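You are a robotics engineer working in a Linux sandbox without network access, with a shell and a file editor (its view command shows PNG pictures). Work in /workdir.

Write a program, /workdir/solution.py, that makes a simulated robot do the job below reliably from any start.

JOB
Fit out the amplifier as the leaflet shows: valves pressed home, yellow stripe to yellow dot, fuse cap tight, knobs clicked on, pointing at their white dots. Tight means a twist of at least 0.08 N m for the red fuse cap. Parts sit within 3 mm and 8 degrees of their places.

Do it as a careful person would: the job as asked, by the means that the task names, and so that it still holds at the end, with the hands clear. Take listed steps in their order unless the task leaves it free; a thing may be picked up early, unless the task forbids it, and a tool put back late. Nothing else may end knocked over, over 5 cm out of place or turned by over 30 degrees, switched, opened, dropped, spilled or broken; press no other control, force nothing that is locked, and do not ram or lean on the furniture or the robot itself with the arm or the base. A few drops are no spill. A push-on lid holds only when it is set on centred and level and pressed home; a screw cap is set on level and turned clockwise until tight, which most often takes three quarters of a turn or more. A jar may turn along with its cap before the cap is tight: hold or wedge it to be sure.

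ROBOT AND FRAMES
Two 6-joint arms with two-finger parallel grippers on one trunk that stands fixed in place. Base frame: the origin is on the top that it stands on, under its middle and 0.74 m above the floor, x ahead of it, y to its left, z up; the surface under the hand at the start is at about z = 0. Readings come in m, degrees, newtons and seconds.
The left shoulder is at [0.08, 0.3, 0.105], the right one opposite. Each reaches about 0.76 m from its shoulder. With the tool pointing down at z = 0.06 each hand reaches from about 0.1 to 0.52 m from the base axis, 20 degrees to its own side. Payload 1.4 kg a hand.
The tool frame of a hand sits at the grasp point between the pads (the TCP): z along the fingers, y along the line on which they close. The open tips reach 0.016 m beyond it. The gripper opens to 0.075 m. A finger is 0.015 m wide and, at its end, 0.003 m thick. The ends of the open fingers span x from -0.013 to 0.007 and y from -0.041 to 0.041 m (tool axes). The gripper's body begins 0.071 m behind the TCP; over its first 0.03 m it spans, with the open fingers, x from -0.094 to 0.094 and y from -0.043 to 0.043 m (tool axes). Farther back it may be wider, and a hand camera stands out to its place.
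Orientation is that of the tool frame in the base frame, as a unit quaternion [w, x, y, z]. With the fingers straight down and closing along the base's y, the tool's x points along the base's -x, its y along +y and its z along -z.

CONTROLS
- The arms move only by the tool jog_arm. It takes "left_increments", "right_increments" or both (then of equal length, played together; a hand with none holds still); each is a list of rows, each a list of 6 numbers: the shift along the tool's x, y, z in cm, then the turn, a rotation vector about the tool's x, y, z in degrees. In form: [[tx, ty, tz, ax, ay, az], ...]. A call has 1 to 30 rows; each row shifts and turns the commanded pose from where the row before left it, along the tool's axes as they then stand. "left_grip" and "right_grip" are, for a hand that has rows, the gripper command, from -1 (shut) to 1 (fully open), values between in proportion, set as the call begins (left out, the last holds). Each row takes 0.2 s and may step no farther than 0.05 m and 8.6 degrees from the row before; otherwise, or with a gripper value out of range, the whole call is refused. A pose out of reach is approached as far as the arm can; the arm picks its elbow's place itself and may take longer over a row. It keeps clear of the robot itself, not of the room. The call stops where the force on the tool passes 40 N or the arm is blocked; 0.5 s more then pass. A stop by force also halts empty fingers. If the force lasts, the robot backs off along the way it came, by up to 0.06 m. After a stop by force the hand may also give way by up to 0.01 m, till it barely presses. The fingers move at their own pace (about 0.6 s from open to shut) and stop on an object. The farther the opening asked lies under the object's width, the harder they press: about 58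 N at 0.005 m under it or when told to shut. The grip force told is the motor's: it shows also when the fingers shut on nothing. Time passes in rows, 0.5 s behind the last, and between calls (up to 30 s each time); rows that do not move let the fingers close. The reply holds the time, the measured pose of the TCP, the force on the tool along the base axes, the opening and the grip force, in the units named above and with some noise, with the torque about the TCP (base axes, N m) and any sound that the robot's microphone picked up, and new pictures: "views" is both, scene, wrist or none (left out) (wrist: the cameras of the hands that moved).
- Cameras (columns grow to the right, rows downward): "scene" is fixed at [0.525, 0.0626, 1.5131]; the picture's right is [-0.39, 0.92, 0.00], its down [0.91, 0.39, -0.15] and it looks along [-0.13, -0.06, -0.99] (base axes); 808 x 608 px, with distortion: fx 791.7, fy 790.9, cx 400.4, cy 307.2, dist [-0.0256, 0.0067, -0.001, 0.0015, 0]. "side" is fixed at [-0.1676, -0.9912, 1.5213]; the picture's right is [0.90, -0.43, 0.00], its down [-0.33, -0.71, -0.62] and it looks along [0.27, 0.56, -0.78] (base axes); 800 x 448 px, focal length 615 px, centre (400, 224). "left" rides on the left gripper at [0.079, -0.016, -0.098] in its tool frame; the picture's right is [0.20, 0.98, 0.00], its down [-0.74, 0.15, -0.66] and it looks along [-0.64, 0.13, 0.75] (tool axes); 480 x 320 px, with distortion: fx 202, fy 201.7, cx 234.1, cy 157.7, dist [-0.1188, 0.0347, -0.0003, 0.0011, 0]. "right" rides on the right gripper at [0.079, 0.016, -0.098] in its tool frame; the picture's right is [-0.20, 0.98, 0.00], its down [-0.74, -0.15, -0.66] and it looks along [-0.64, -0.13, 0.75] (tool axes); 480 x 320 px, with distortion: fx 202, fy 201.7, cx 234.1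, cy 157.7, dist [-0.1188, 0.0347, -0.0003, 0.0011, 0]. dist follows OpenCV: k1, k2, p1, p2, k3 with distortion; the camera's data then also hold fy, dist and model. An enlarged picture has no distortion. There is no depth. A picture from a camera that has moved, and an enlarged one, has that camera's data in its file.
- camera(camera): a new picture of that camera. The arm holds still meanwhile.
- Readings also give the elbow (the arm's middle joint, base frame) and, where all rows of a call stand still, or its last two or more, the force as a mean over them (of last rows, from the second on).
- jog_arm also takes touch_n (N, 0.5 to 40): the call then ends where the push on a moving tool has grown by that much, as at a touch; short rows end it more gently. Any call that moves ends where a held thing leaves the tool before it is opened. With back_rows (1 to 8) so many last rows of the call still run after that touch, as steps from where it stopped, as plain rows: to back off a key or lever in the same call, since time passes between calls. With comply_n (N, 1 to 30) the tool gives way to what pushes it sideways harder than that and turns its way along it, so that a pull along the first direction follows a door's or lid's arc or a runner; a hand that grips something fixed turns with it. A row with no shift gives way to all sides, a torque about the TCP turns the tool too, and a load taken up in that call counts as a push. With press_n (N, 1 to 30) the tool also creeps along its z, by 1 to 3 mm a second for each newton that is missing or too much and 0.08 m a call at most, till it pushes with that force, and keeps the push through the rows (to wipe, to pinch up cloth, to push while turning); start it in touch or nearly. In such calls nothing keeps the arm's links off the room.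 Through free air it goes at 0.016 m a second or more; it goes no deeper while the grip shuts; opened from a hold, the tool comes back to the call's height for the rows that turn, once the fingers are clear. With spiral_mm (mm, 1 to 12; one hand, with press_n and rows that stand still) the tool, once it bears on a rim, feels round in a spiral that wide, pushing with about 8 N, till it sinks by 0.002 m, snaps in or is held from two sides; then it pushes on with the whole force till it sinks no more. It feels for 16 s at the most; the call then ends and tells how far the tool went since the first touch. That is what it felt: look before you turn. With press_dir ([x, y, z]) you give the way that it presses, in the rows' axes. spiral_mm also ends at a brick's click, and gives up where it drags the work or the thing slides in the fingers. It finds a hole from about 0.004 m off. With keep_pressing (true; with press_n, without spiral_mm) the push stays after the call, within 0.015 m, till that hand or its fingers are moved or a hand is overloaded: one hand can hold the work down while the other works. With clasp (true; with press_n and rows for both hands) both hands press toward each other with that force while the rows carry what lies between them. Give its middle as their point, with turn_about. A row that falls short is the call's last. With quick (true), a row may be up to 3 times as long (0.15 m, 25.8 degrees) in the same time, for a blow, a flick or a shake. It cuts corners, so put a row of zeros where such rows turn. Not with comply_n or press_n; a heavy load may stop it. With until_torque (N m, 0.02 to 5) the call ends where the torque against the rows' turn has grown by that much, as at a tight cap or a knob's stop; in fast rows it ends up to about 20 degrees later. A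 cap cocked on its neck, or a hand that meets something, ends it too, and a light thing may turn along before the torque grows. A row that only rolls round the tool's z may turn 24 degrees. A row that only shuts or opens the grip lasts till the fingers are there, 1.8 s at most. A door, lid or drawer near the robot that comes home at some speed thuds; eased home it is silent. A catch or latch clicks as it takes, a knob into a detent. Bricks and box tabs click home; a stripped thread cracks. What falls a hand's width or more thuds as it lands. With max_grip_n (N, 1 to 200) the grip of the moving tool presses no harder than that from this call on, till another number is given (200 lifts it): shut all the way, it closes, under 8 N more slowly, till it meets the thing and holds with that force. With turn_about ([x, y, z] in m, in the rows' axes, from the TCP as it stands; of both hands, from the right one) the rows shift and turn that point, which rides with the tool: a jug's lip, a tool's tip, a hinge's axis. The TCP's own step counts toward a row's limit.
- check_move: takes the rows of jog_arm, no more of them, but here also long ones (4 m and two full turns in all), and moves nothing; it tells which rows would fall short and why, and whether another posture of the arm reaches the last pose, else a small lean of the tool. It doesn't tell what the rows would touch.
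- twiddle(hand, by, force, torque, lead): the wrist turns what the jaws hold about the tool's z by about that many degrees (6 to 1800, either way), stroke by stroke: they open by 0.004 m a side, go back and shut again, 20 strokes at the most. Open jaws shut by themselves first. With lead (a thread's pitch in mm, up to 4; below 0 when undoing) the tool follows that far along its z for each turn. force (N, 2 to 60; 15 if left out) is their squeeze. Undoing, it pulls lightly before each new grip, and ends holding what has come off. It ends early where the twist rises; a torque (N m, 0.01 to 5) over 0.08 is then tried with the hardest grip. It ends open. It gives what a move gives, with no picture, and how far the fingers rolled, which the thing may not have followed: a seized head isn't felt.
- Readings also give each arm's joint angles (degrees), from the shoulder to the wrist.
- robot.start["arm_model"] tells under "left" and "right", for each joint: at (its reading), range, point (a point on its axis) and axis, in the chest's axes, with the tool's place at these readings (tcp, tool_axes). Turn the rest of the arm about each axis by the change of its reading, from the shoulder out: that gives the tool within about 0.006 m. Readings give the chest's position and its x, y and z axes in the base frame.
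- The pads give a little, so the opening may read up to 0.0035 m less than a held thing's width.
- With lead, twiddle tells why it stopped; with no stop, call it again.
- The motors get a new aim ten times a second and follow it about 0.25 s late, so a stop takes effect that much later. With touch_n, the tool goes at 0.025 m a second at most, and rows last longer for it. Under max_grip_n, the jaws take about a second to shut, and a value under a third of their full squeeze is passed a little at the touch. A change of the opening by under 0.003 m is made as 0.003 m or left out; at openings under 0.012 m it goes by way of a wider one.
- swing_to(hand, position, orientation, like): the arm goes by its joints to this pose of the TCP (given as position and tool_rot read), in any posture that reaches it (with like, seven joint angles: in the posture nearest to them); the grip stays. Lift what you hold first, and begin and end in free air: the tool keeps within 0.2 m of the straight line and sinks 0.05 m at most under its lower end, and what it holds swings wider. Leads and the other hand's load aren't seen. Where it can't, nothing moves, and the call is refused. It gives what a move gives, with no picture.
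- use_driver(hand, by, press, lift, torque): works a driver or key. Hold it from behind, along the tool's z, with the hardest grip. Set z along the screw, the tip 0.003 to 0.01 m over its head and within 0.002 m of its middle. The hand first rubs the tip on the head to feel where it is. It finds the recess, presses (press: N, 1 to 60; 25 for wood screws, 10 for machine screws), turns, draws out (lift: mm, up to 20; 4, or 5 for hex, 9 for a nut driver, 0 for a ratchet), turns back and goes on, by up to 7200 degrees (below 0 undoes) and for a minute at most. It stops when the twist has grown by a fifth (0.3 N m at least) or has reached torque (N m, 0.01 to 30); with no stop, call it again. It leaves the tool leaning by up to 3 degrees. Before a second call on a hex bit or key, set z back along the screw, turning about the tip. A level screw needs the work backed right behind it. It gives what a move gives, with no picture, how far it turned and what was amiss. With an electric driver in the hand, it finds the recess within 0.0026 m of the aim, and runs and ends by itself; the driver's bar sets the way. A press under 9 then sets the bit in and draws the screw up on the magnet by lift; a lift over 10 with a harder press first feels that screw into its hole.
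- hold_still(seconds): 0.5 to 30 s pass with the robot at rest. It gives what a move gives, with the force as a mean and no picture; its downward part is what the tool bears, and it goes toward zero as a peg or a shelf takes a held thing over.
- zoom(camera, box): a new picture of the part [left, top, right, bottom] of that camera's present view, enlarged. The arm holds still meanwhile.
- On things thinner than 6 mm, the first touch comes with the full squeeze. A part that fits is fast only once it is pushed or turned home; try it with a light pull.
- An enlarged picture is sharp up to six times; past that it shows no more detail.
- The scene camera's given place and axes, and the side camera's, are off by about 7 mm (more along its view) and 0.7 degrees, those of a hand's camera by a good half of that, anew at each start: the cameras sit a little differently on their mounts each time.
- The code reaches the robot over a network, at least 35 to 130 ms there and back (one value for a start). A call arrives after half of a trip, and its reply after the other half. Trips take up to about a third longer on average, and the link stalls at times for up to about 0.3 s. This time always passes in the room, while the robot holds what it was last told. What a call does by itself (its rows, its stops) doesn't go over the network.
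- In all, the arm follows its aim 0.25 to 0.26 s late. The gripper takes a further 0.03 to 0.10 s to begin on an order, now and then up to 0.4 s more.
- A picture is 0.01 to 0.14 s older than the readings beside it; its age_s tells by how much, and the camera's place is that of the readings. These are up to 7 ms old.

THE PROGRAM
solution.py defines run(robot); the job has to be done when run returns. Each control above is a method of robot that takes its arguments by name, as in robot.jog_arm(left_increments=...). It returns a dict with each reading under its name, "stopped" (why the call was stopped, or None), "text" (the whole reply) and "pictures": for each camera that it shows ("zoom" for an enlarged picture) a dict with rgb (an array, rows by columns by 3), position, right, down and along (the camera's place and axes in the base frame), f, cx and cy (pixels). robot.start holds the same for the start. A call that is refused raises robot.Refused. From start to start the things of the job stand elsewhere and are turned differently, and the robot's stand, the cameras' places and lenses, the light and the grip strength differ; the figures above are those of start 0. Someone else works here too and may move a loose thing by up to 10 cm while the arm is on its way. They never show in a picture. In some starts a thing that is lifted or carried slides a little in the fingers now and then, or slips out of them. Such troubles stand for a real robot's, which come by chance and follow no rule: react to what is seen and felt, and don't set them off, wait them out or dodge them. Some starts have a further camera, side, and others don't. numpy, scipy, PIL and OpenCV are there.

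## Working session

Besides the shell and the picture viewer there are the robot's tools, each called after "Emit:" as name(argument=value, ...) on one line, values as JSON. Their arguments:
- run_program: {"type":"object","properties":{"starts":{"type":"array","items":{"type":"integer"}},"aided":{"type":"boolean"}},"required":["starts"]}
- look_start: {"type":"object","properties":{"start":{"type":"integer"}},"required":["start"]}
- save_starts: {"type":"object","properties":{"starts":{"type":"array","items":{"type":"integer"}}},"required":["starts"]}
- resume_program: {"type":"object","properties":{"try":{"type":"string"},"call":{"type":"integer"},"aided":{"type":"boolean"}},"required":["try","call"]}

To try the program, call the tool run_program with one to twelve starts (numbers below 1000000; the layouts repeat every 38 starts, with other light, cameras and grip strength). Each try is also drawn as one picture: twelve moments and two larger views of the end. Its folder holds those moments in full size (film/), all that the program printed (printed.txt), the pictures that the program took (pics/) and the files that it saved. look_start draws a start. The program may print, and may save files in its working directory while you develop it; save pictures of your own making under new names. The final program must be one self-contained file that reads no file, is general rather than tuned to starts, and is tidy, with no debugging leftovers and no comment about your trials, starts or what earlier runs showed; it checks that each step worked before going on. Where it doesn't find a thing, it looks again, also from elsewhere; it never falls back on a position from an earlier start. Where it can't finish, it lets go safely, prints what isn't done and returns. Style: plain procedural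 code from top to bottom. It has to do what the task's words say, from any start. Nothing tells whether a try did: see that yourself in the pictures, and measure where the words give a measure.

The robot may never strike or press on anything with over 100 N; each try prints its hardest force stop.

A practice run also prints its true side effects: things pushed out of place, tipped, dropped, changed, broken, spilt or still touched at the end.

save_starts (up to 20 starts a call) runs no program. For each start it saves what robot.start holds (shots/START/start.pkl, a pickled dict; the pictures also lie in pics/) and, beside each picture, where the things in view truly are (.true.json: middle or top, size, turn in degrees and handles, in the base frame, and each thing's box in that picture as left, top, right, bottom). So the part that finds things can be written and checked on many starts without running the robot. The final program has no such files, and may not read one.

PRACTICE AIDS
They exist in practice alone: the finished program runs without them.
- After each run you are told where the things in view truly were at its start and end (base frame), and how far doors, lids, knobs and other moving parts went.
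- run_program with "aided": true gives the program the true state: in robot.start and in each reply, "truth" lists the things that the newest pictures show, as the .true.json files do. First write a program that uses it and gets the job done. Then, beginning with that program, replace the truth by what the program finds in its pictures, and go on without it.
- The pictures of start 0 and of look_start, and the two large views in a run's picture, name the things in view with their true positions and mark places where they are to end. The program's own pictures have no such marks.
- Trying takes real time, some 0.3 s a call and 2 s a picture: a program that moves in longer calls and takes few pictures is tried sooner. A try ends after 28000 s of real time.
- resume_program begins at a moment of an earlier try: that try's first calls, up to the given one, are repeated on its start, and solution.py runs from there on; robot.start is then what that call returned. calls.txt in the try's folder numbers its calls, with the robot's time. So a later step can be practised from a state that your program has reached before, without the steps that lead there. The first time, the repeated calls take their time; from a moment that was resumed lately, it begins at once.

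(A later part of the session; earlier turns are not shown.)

```bash
cd /workdir; ls; wc -l src/*.py; ls runs | tail -20
```

```text
__pycache__
data
dev
old
pics
runs
shots
solution.py
src
start0
tools
view
   197 src/a_geometry.py
   170 src/b_world.py
   227 src/c_motion.py
   270 src/d_cameras.py
   203 src/e_outline.py
   313 src/f_finding.py
   191 src/g_planning.py
   123 src/h_survey.py
   332 src/i_handling.py
    46 src/y_setup.py
   104 src/z_run.py
  2176 total
024_start47
024_start48
024_start49
025_start38
025_start39
026_start39
027_start38
027_start39
028_start38
028_start39
029_start38
029_start39
030_start38
030_start39
031_start38
031_start39
032_start38
032_start43
033_start41
033_start44
```

```bash
cd /workdir; cat src/a_geometry.py src/b_world.py src/c_motion.py
```

```text
"""Fit out the valve amplifier as its leaflet shows.

The chassis is the measuring standard: the fixed cameras and both arms are
calibrated against its sockets, and all poses (4x4 matrices, metres) live in
the frame that results.  Each part is then found, picked up, set down and
gripped anew where its final grip is out of reach, fitted, and checked.
"""
from types import SimpleNamespace

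import cv2
import numpy as np
from scipy import ndimage
from scipy.optimize import least_squares
from scipy.spatial import ConvexHull
from scipy.spatial.transform import Rotation

MM = 0.001
DEG = np.pi / 180
UP = np.array([0.0, 0.0, 1.0])

S = SimpleNamespace()  # what is known of the robot and the table during a run


class Setback(Exception):
    """A step did not work out; the caller looks again and tries anew."""


# ---------------------------------------------------------------- poses

def turn(axis, angle):
    """Rotation(s) about the x (0), y (1) or z (2) axis."""
    angle = np.asarray(angle, float)
    i, j = (axis + 1) % 3, (axis + 2) % 3
    pose = np.zeros(angle.shape + (4, 4))
    pose[..., axis, axis] = pose[..., 3, 3] = 1
    pose[..., i, i] = pose[..., j, j] = np.cos(angle)
    pose[..., j, i] = np.sin(angle)
    pose[..., i, j] = -pose[..., j, i]
    return pose


def shift(vector):
    vector = np.asarray(vector, float)
    pose = np.tile(np.eye(4), vector.shape[:-1] + (1, 1))
    pose[..., :3, 3] = vector
    return pose


def lifted(pose, height):
    return shift(np.multiply.outer(height, UP)) @ pose


def inverse(pose):
    result = pose.copy()
    result[..., :3, :3] = np.swapaxes(pose[..., :3, :3], -1, -2)
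    result[..., :3, 3] = -(result[..., :3, :3] @ pose[..., :3, 3:])[..., 0]
    return result


def carry(pose, points):
    """Points (m, 3) moved by one pose or by many."""
    points = np.asarray(points, float)
    moved = np.atleast_2d(points) @ np.swapaxes(pose[..., :3, :3], -1, -2) + pose[..., None, :3, 3]
    return moved[..., 0, :] if points.ndim == 1 else moved


def from_vector(vector):
    """Pose from a shift and a rotation vector."""
    pose = shift(vector[..., :3])
    pose[..., :3, :3] = Rotation.from_rotvec(vector[..., 3:]).as_matrix()
    return pose


def to_vector(pose):
    return np.concatenate([pose[..., :3, 3], Rotation.from_matrix(pose[..., :3, :3]).as_rotvec()], -1)


def length(vector):
    return np.linalg.norm(vector, axis=-1)


def unit(vector):
    return vector / np.maximum(length(vector), 1e-12)[..., None]


def wrap(angle):
    return (angle + np.pi) % (2 * np.pi) - np.pi


def heading(pose):
    return np.arctan2(pose[..., 1, 0], pose[..., 0, 0])


def lean(pose):
    """Angle between a pose's z axis and the vertical."""
    return np.arccos(np.clip(pose[..., 2, 2], -1, 1))


def upright(pose):
    """The pose with its lean taken out by the shortest turn."""
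    axis = unit(np.cross(pose[:3, 2], UP) + [1e-12, 0, 0])
    result = from_vector(np.r_[0, 0, 0, axis * lean(pose)]) @ pose
    result[:3, 3] = pose[:3, 3]
    return result


def lattice(*axes):
    """All combinations of the given coordinates, one per row."""
    return np.stack(np.meshgrid(*axes, indexing="ij"), -1).reshape(-1, len(axes))


# ---------------------------------------------------------------- arm kinematics

SIDE = {"left": 1.0, "right": -1.0}
OTHER = {"left": "right", "right": "left"}
UPPER_ARM, FOREARM, WRIST = 0.264, np.array([0.245, 0.0, 0.06]), 0.074
FLANGE = turn(1, np.pi / 2) @ shift([0.044, 0.0, 0.1663])
FINGERTIP = 17.5 * MM * UP  # in the tool frame
STIFFNESS = np.array([80.0, 80.0, 80.0, 10.0, 10.0, 10.0])  # N m / rad
LINK_MASS = np.array([1.47, 0.98, 0.87, 0.7])
JOINT_AXIS = (2, 1, 1, 1, 2, 0)
LOW = np.array([-148, -88, -88, -88, -88, -118]) * DEG
HIGH = np.array([148, 118, 85, 88, 88, 118]) * DEG


def shoulder(hand):
    return np.array([0.06, 0.3 * SIDE[hand], 0.105])


def link_frames(hand, joints):
    """Nominal frames of the six joints, then of the tool."""
    steps = (shoulder(hand), [0.02, 0, 0], [0, 0, UPPER_ARM], FOREARM, [WRIST, 0, 0], [0, 0, 0])
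    frames = [np.eye(4)]
    for k, step in enumerate(steps):
        frames.append(frames[-1] @ shift(step) @ turn(JOINT_AXIS[k], joints[..., k]))
    return frames[1:] + [frames[-1] @ FLANGE]


def nominal_joints(hand, pose):
    """Joint angles for a tool pose, and whether the arm is long enough for it."""
    wrist = pose @ inverse(FLANGE)
    reach = wrist[..., :3, 3] - shoulder(hand)
    swing = np.arctan2(reach[..., 1], reach[..., 0])
    axes = turn(2, -swing) @ wrist
    pitch = np.arctan2(-axes[..., 2, 0], axes[..., 0, 0])
    out = np.hypot(reach[..., 0], reach[..., 1]) - 0.02 - WRIST * np.cos(pitch)
    up = reach[..., 2] + WRIST * np.sin(pitch)
    span, fore = np.hypot(out, up), length(FOREARM)
    at_shoulder = (UPPER_ARM ** 2 + span ** 2 - fore ** 2) / (2 * UPPER_ARM * span)
    at_elbow = (span ** 2 - UPPER_ARM ** 2 - fore ** 2) / (2 * UPPER_ARM * fore)
    second = np.arctan2(out, up) - np.arccos(np.clip(at_shoulder, -1, 1))
    third = np.arccos(np.clip(at_elbow, -1, 1)) - np.arctan2(FOREARM[0], FOREARM[2])
    joints = np.stack([swing, second, third, wrap(pitch - second - third),
                       np.arcsin(np.clip(axes[..., 1, 0], -1, 1)),
                       np.arctan2(-axes[..., 1, 2], axes[..., 1, 1])], -1)
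    return joints, np.abs(at_elbow) < 1


def joint_torques(frames, point, force):
    """Torque about each joint of a force that acts at a point."""
    return np.stack([(np.cross(point - frame[..., :3, 3], force) * frame[..., :3, axis]).sum(-1)
                     for frame, axis in zip(frames, JOINT_AXIS)], -1)


def gravity_torques(hand, joints):
    frames = link_frames(hand, joints)
    origin = [frame[..., :3, 3] for frame in frames]
    centres = ((origin[1] + origin[2]) / 2, (origin[2] + origin[3]) / 2, origin[4],
               carry(frames[6], [-0.044, 0, -0.1]))
    return sum(joint_torques(frames, centre, -9.8 * mass * UP) * (np.arange(6) <= last)
               for centre, mass, last in zip(centres, LINK_MASS, (1, 2, 3, 5)))


def true_frames(hand, joints, errors=None):
    """Where the links truly are at these joint readings.

    `errors` has four rows: joint zeros, joint sag per N m, the pose error of
    the arm's base, and that of the camera's mount.
    """
    zero, sag, base, _ = S.arm[hand].errors if errors is None else errors
    base = shift(shoulder(hand)) @ from_vector(base) @ shift(-shoulder(hand))
    return [base @ frame for frame in link_frames(hand, joints + zero + sag * gravity_torques(hand, joints))]


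def tool_at(hand, joints):
    return true_frames(hand, joints)[6]


def joints_for(hand, pose):
    """Joint readings at which the tool truly has a pose, and their room to the joint limits."""
    zero, sag, base, _ = S.arm[hand].errors
    base = shift(shoulder(hand)) @ from_vector(base) @ shift(-shoulder(hand))
    joints, reached = nominal_joints(hand, inverse(base) @ pose)
    joints = joints - zero - sag * gravity_torques(hand, joints - zero)
    straight = joints[..., 2] + np.arctan2(FOREARM[0], FOREARM[2]) - 12 * DEG
    room = np.minimum(np.minimum(joints - LOW, HIGH - joints).min(-1), straight)
    return joints, np.where(reached, room, -1.0)


# ---------------------------------------------------------------- shapes

# The chassis frame has x along the long side and y toward the transformers.
PLATE, SOCKET_TOP, HOLDER_TOP, SHAFT_TOP = 52 * MM, 66 * MM, 74 * MM, 68 * MM
SOCKETS = np.array([[x, y, SOCKET_TOP / MM] for x, y in
                    ((-124, 6), (-66, 6), (-8, 6), (50, 6), (118, 6), (-124, -58), (-60, -58))]) * MM
HOLDER = np.array([-4 * MM, -58 * MM, HOLDER_TOP])
SHAFTS = np.array([[x, -58, SHAFT_TOP / MM] for x in (44, 85, 126)]) * MM
YELLOW_DOTS = SOCKETS - [0, 13.5 * MM, 0]
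WHITE_DOTS = np.array([[x, -39 * MM, PLATE] for x in SHAFTS[:, 0]])
LEAD, THREAD = 1.5 * MM, 4.5 * MM  # how far the fuse cap goes down in one turn, and in all
BLOCK_TOP = 18 * MM
HOLES = {"large block": lattice((-33, 33), (-70, 0, 70), [18]) * MM, "small block": np.array([[-27, 0, 18]]) * MM}
FUSE_HOLE = np.array([33, 0, 18]) * MM
CELL, CLUTTER_TOP = 2 * MM, 26 * MM


def box(x, y, z, rounding=0.0):
    """A solid from its spans in mm; `rounding` rounds its upright edges."""
    spans = np.array([x, y, z]) * MM
    return spans.mean(1), (spans[:, 1] - spans[:, 0]) / 2, rounding * MM


def rod(radius, bottom, top, x=0.0, y=0.0):
    return box((x - radius, x + radius), (y - radius, y + radius), (bottom, top), radius)


SOLIDS = {
    "tall": [rod(16, 0, 22), rod(14.5, 22, 91), rod(10, -13, 0)],
    "short": [rod(16, 0, 22), rod(14, 22, 58), rod(10, -13, 0)],
    "fat": [rod(16, 0, 102), rod(19.5, 32, 80), rod(22, 44, 70), rod(10, -13, 0)],
    "can": [rod(19.5, 0, 79)],
    "fuse": [rod(3, 0, 32)],
    "cap": [rod(13, 0, 26)],
    "knob": [rod(12, 0, 18)],
    "large block": [box((-60, 60), (-100, 100), (0, 18))],
    "small block": [box((-56, 56), (-28, 28), (0, 18))],
    "chassis": ([box((-164, 164), (-112, 112), (0, PLATE / MM + 2)), rod(8, 0, HOLDER_TOP / MM, *HOLDER[:2] / MM)]
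                + [box(x, (50, 105), (0, 104), 5) for x in ((-144, -72), (-56, 16), (54, 143))]
                + [rod(17, 0, z, x, y) for x, y, z in SOCKETS / MM]
                + [rod(3, 0, z, x, y) for x, y, z in SHAFTS / MM]),
    "leaflet": [box((-220, 220), (-10, 305), (-120, 8))],
    "clutter": [box((0, 760), (0, 1600), (0, CLUTTER_TOP / MM))],
    "mast": [rod(60, 0, 80), rod(45, 0, 900)],
    "pedestal": [rod(38, -105, 35), box((-40, 40), (-100, 100), (-105, -97))],
    "upper arm": [box((-32, 32), (-42, 42), (-32, 300), 15)],
    "forearm": [box((-35, 40), (-40, 40), (-35, 90), 10), box((0, 215), (-34, 34), (25, 92), 10)],
    "hand": [box((-150, 110), (-70, 70), (-280, 20), 30)],
}
CORNERS = {kind: np.concatenate([centre + half * lattice((-1, 1), (-1, 1), (-1, 1)) for centre, half, _ in solids])
           for kind, solids in SOLIDS.items()}


def thing(kind, pose, **more):
    """A thing on the table: `checked` from close by, `home` once it is fitted.

    Its stripe or pointer lies toward +x; that `mark` is unseen (so guessed), rough or exact.
    """
    return SimpleNamespace(kind=kind, pose=pose, checked=False, mark="unseen", home=False, **more)


def solid_distance(solids, points):
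    """Signed distance of points from a set of solids."""
    nearest = np.inf
    for centre, half, rounding in solids:
        x, y, z = (np.abs(points[..., k] - centre[k]) - half[k] for k in range(3))
        x, y = x + rounding, y + rounding
        flat = np.hypot(np.maximum(x, 0), np.maximum(y, 0)) + np.minimum(np.maximum(x, y), 0) - rounding
        solid = np.hypot(np.maximum(flat, 0), np.maximum(z, 0)) + np.minimum(np.maximum(flat, z), 0)
        nearest = np.minimum(nearest, solid)
    return nearest


def clutter_distance(item, points):
    """Distance of points from the things that are no part of the job, as mapped on the table."""
    cells = np.clip(np.rint(points[:, :2] / CELL).astype(int), 0, np.array(item.map.shape) - 1)
    flat, z = item.map[cells[:, 0], cells[:, 1]], points[:, 2] - CLUTTER_TOP
    return np.hypot(np.maximum(flat, 0), np.maximum(z, 0)) + np.minimum(np.maximum(flat, z), 0)


def corners(item):
    return carry(item.pose, CORNERS[item.kind])


def gap(points, radii, things, table=0.0, enough=0.05):
    """Least gap between each set of balls (n, m, 3) and the things or the table, if not enough."""
    flat, size = points.reshape(-1, 3), np.broadcast_to(radii, points.shape[:-1]).ravel()
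    low, high = np.ascontiguousarray(flat.T) - size - enough, np.ascontiguousarray(flat.T) + size + enough
    least, most, nearest = low.min(1, initial=9), high.max(1, initial=-9), flat[:, 2] - table
    for item in things:
        hull = corners(item)
        start, end = hull.min(0), hull.max(0)
        if (start < most).all() and (end > least).all():
            near = np.flatnonzero((low[2] < end[2]) & (low[0] < end[0]) & (high[0] > start[0])
                                  & (low[1] < end[1]) & (high[1] > start[1]))
            local = carry(inverse(item.pose), flat[near])
            found = clutter_distance(item, local) if item.kind == "clutter" else solid_distance(SOLIDS[item.kind], local)
            nearest[near] = np.minimum(nearest[near], found)
    return (nearest - size).reshape(points.shape[:-1]).min(-1, initial=enough)


def finger_back(z):
    """The x of a finger's slanting edge at this z, both in mm in the tool frame."""
    return np.interp(z, (-52, -36, -10, 16), (-93, -55, -30, -6))


def finger_balls(opening):
    """Rows of x, y, z and radius that outline the fingers in the tool frame."""
    rows = []
    for z in (16.5, 11, 5, -2, -10, -18, -26, -35, -44, -53):
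        radius = np.interp(z, (-43, -25, -10, 16), (10, 6, 3, 1.5))
        front, back = 6.5 - radius, finger_back(z) + radius
        for x in np.linspace(front, back, int((front - back) / (4 + 1.2 * radius)) + 2):
            rows += [(x, side * (opening / MM / 2 + radius), z, radius) for side in (-1, 1)]
    return np.array(rows) * MM


def body_balls(hand):
    """Balls that outline the rest of the gripper and its camera."""
    rows = [(x, y, -72, 14) for x in (-82, -57, -32, -6) for y in (-32, -11, 11, 32)]
    rows += [(-44, 0, z, 32) for z in (-105, -135, -165)] + [(-80, 0, -96, 18)]
    rows += [(x, -SIDE[hand] * x / 5, -117 + x / 10, 8) for x in (0, 15, 30, 45, 60)]
    return np.array(rows + [(87, -18 * SIDE[hand], -108, 21)]) * MM


def part_balls(kind):
    """Balls that outline a round part in its own frame."""
    rows = []
    for centre, half, radius in SOLIDS[kind]:
        rim = min(radius, 5 * MM)
        for z in np.linspace(rim - half[2], half[2] - rim, int(half[2] / (8 * MM)) + 2) + centre[2]:
            rows += [(*(radius - rim) * np.array([np.cos(a), np.sin(a)]), z, rim) for a in np.arange(8) * np.pi / 4]
    return np.array(rows)


ARM_BALLS = {1: [(0, 0, 150, 42), (0, 0, 205, 45), (0, 0, 264, 55)],
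             2: [(0, 0, 50, 52), (50, 0, 60, 42), (95, 0, 60, 38), (140, 0, 60, 38), (185, 0, 60, 40), (245, 0, 60, 48)],
             3: [(37, 0, 0, 38), (74, 0, 0, 36), (74, 0, 42, 36), (74, 0, 80, 38)]}


def arm_things(hand, joints):
    frames = true_frames(hand, joints)
    return [thing("upper arm", frames[1]), thing("forearm", frames[2]), thing("hand", frames[6])]


def fixed_things():
    """The robot's mast and the pedestals of its arms."""
    pedestals = [shift(shoulder(hand) + S.arm[hand].errors[2, :3]) for hand in SIDE]
    middle = np.mean([S.arm[hand].errors[2, :3] for hand in SIDE], 0)
    return [thing("mast", shift(middle))] + [thing("pedestal", pose) for pose in pedestals]


def clearance(hand, joints, balls, things, enough=0.05):
    """Least gap to the things and to the arm itself at each row of joint readings.

    `balls` is what rides on the tool besides the gripper's body: fingers and load.
    """
    frames = true_frames(hand, joints)
    balls = np.vstack([balls, body_balls(hand)])
    at_tool = carry(frames[6], balls[:, :3])
    links = [np.array(ARM_BALLS[k]) * MM for k in ARM_BALLS]
    points = np.concatenate([at_tool] + [carry(frames[k], link[:, :3]) for k, link in zip(ARM_BALLS, links)], -2)
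    radii = np.concatenate([balls[:, 3]] + [link[:, 3] for link in links])
    upper, fore = ((solid_distance(SOLIDS[kind], carry(inverse(frame), at_tool)) - balls[:, 3]).min(-1)
                   for kind, frame in (("upper arm", frames[1]), ("forearm", frames[2])))
    own = np.minimum(upper, gap(points, radii, fixed_things(), -1.0, 0.08))
    own = np.interp(own / MM, (0, 8, 40, 65), (-10, 0, 8, 50)) * MM  # the robot keeps a margin of its own
    return np.where(fore < 8 * MM, -0.01, np.minimum(own, gap(points, radii, things, 0.0, enough)))


# ---------------------------------------------------------------- moving

HEADROOM = 0.13  # all loose things are lower than this
LEEWAY = np.array([0.8, 1.2, 1.2, 2.5, 2.5, 2.5]) * DEG  # how far an aim may lead a joint in free air


def read_pose(reply, hand):
    pose = shift(reply[hand + "_position"])
    pose[:3, :3] = Rotation.from_quat(reply[hand + "_tool_rot"], scalar_first=True).as_matrix()
    return pose


def take_in(reply):
    for hand, arm in S.arm.items():
        arm.joints = nominal_joints(hand, read_pose(reply, hand))[0]
        arm.opening = reply[hand + "_grip_width"]
    S.reply, S.clicked = reply, S.clicked or "snap" in str(reply.get("heard"))


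def tool(hand):
    return tool_at(hand, S.arm[hand].joints)


def subdivided(start, end, step):
    """Joint rows from just after `start` to `end`, none farther apart than `step`."""
    return np.linspace(start, end, int(np.abs(end - start).max() / step) + 2)[1:]


def row_poses(hand, start, end, pace):
    """Nominal tool poses, one per row, along a straight line in joint space."""
    poses = link_frames(hand, np.vstack([start, subdivided(start, end, 0.25 * DEG)]))[6]
    steps = to_vector(inverse(poses[:-1]) @ poses[1:])
    effort = np.maximum(length(steps[:, :3]) / 0.04, length(steps[:, 3:]) / (7.5 * DEG))
    effort = np.r_[0, np.cumsum(np.maximum(effort, np.abs(end - start).max() / len(steps) / (9 * DEG)))] / pace
    shares = np.interp(np.linspace(0, effort[-1], int(effort[-1]) + 2)[1:], effort, np.linspace(0, 1, len(effort)))
    return list(link_frames(hand, start + shares[:, None] * (end - start))[6])


def send(hand, aims, pace=1.0, **options):
    """Lead the commanded joints through these aims; a repeated aim makes a pause."""
    arm = S.arm[hand]
    poses = [link_frames(hand, arm.aim)[6]]
    for start, end in zip([arm.aim] + list(aims), aims):
        poses += row_poses(hand, start, end, pace)
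    poses = np.array(poses)
    rows = (to_vector(inverse(poses[:-1]) @ poses[1:]) * np.repeat([100, 1 / DEG], 3)).tolist()
    arm.aim = np.array(aims[-1])
    for first in range(0, len(rows), 30):
        take_in(S.robot.jog_arm(**{hand + "_increments": rows[first:first + 30]}, **options))
        reason = S.reply["stopped"] or next((told for key, told in S.reply.items() if "out of reach" in key), None)
        if reason:
            command(hand, arm.joints)
            raise Setback(f"the {hand} arm stopped: {reason}")


def command(hand, joints):
    """State the joints' aim outright; rows only add to it, and their small errors add up."""
    pose, S.arm[hand].aim = link_frames(hand, joints)[6], joints
    try:
        take_in(S.robot.swing_to(hand=hand, position=pose[:3, 3].tolist(), like=S.reply[hand + "_joint angles"],
                                 orientation=Rotation.from_matrix(pose[:3, :3]).as_quat(scalar_first=True).tolist()))
    except S.robot.Refused as error:
        log('SWING REFUSED', error)  # dev
        take_in(S.robot.hold_still(seconds=0.5))


def set_jaws(hand, opening, force=200):
    arm = S.arm[hand]
    arm.asked = opening
    send(hand, [arm.aim], **{hand + "_grip": float(np.clip(opening / 0.0375 - 1, -1, 1))}, max_grip_n=force)


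def load_balls(hand):
    """Balls for the fingers as they stand and for what they hold."""
    arm = S.arm[hand]
    balls = finger_balls(max(arm.opening, arm.asked))
    if arm.held:
        load = part_balls(arm.held.kind)
        balls = np.vstack([balls, np.c_[carry(arm.hold, load[:, :3]), load[:, 3]]])
    return balls


def obstacles(hand, *spared):
    spared = spared + tuple(arm.held for arm in S.arm.values())
    things = [item for item in S.things if not any(item is other for other in spared)]
    return things + arm_things(OTHER[hand], S.arm[OTHER[hand]].joints)


def lowest(hand, joints, balls):
    """Height of the lowest point of the hand and its load."""
    balls = np.vstack([balls, body_balls(hand)])
    return (carry(tool_at(hand, joints), balls[:, :3])[..., 2] - balls[:, 3]).min(-1)


def plan_path(hand, start, end, margin, climb):
    """Joint waypoints that keep a margin to everything, by growing trees from both ends.

    Away from its ends the path climbs (metres per radian) over whatever may stand about unseen.
    """
    balls, things = load_balls(hand), obstacles(hand)
    ends = np.array([start, end])
    at_ends, low_ends = clearance(hand, ends, balls, things) - 2 * MM, lowest(hand, ends, balls) - 2 * MM
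    weights = np.array([1.0, 1.0, 0.8, 0.5, 0.4, 0.3])

    def free_part(a, b):
        rows = subdivided(a * weights, b * weights, 1.2 * DEG) / weights
        from_ends = length((rows[:, None] - ends) * weights)
        needed = np.minimum(margin, (at_ends + 0.05 * from_ends).min(1))
        height = np.minimum(HEADROOM, (low_ends + climb * from_ends).min(1))
        blocked = np.flatnonzero((clearance(hand, rows, balls, things) < needed) | (lowest(hand, rows, balls) < height))
        return rows[:max(blocked[0] - 1, 0)] if len(blocked) else rows, not len(blocked)

    def grow(tree, target):
        parent = length((np.array([node for node, _ in tree]) - target) * weights).argmin()
        rows, reached = free_part(tree[parent][0], target)
        if len(rows):
            tree.append((rows[-1], parent))
        return len(rows) > 0, reached

    def branch(tree):
        nodes, index = [], len(tree) - 1
        while index is not None:
            node, index = tree[index]
            nodes.append(node)
        return nodes

    if free_part(start, end)[1]:
        return [end]
    trees = [(start, None)], [(end, None)]
    for attempt in range(500):
        one, other = trees[attempt % 2], trees[1 - attempt % 2]
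        spread = min(8 + attempt / 2, 60) * DEG
        target = one[0][0] + S.random.uniform(0, 0.6) * (other[0][0] - one[0][0]) + S.random.normal(0, spread, 6)
        target = np.clip(target, LOW + 4 * DEG, HIGH - 4 * DEG)
        target[2] = max(target[2], -60 * DEG)
        if grow(one, target)[0] and grow(other, one[-1][0])[1]:
            break
    else:
        return None
    path = branch(trees[0])[::-1] + branch(trees[1])[1:]
    for _ in range(30):
        i, j = np.sort(S.random.uniform(0, len(path) - 1, 2))
        a, b = (path[int(k)] + k % 1 * (path[int(k) + 1] - path[int(k)]) for k in (i, j))
        if int(i) < int(j) and free_part(a, b)[1]:
            path = path[:int(i) + 1] + [a, b] + path[int(j) + 1:]
    kept = [0]
    while kept[-1] < len(path) - 1:
        kept.append(next(k for k in range(len(path) - 1, kept[-1], -1)
                         if k == kept[-1] + 1 or free_part(path[kept[-1]], path[k])[1]))
    return [path[k] for k in kept[1:]]


def travel(hand, joints):
    """Go to these joint readings round whatever is in the way."""
    arm = S.arm[hand]
    for margin, climb in ((0.03, 0.2), (0.02, 0.05), (0.01, 0.0)):
        path = plan_path(hand, arm.aim, joints, margin, climb)
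        if path:
            arm.refuge = None
            send(hand, np.repeat(path, 2, axis=0))
            if np.abs(arm.aim - arm.joints).max() > 0.8 * DEG:
                was = (arm.aim - arm.joints) / DEG  # dev
                command(hand, joints)
                log('  resync', hand, was, (arm.aim - arm.joints) / DEG)  # dev
            arm.refuge = tool(hand)  # where to draw back to after a setback
            return
    raise Setback(f"no free path for the {hand} arm")


def parked(hand, swing=125):
    return np.array([swing * SIDE[hand], -15, 10, 75, 0, 0]) * DEG


def park(hand, swing=125):
    if np.abs(S.arm[hand].aim - parked(hand, swing)).max() > DEG:
        travel(hand, parked(hand, swing))


def between(start, end, step=0.012):
    """Poses along a straight line from just after `start` to `end`."""
    change = to_vector(inverse(start) @ end)
    count = int(max(length(change[:3]) / step, length(change[3:]) / (4 * DEG))) + 2
    return start @ from_vector(np.linspace(0, 1, count)[1:, None] * change)


def nearest_joints(hand, pose):
    """Joint readings for a pose; where it is just out of reach, the fingertips keep to it and the tool leans."""
    joints, room = joints_for(hand, pose)
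    if room > 0.5 * DEG:
        return joints
    low, high = np.maximum(LOW + DEG, [-9, -9, -64 * DEG, -9, -9, -9]), HIGH - DEG

    def misfit(trial):
        change = to_vector(shift(-FINGERTIP) @ inverse(pose) @ tool_at(hand, trial) @ shift(FINGERTIP))
        return change / np.repeat([1.5 * MM, 10 * DEG], 3)

    fit = least_squares(misfit, np.clip(joints, low + 0.01, high - 0.01), bounds=(low, high))
    if length(fit.fun) > 1:
        raise Setback(f"a pose is out of the {hand} arm's reach")
    return fit.x


def glide(hand, pose, pace=0.3):
    """Move the tool along a straight line."""
    arm = S.arm[hand]
    joints = [nearest_joints(hand, step) for step in between(tool(hand), pose)]
    send(hand, joints + np.clip(arm.aim - arm.joints, -0.5 * DEG, 0.5 * DEG), pace)


def steer(hand, pose, point=(0.0, 0.0, 0.0), tolerance=0.7 * MM):
    """Correct the tool's pose till a point on it is in place, the height counting less; returns what is left."""
    arm, wanted = S.arm[hand], nearest_joints(hand, pose)
    for corrections in range(7):
        miss = length((carry(tool(hand), point) - carry(pose, point)) * [1, 1, 0.5])
        if miss < tolerance or corrections == 6:
            return miss
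        send(hand, [wanted + np.clip(arm.aim - wanted + 0.8 * (wanted - arm.joints), -LEEWAY, LEEWAY)])


def bearing(hand, pose, point, force, twist=0.0):
    """The joint aim with which the tool, held up at this pose, presses down at a point and twists about the vertical."""
    joints = joints_for(hand, pose)[0]
    frames = true_frames(hand, joints)
    upward = np.array([frame[2, axis] for frame, axis in zip(frames, JOINT_AXIS)])
    return joints + (joint_torques(frames, carry(pose, point), -force * UP) + twist * upward) / STIFFNESS
```

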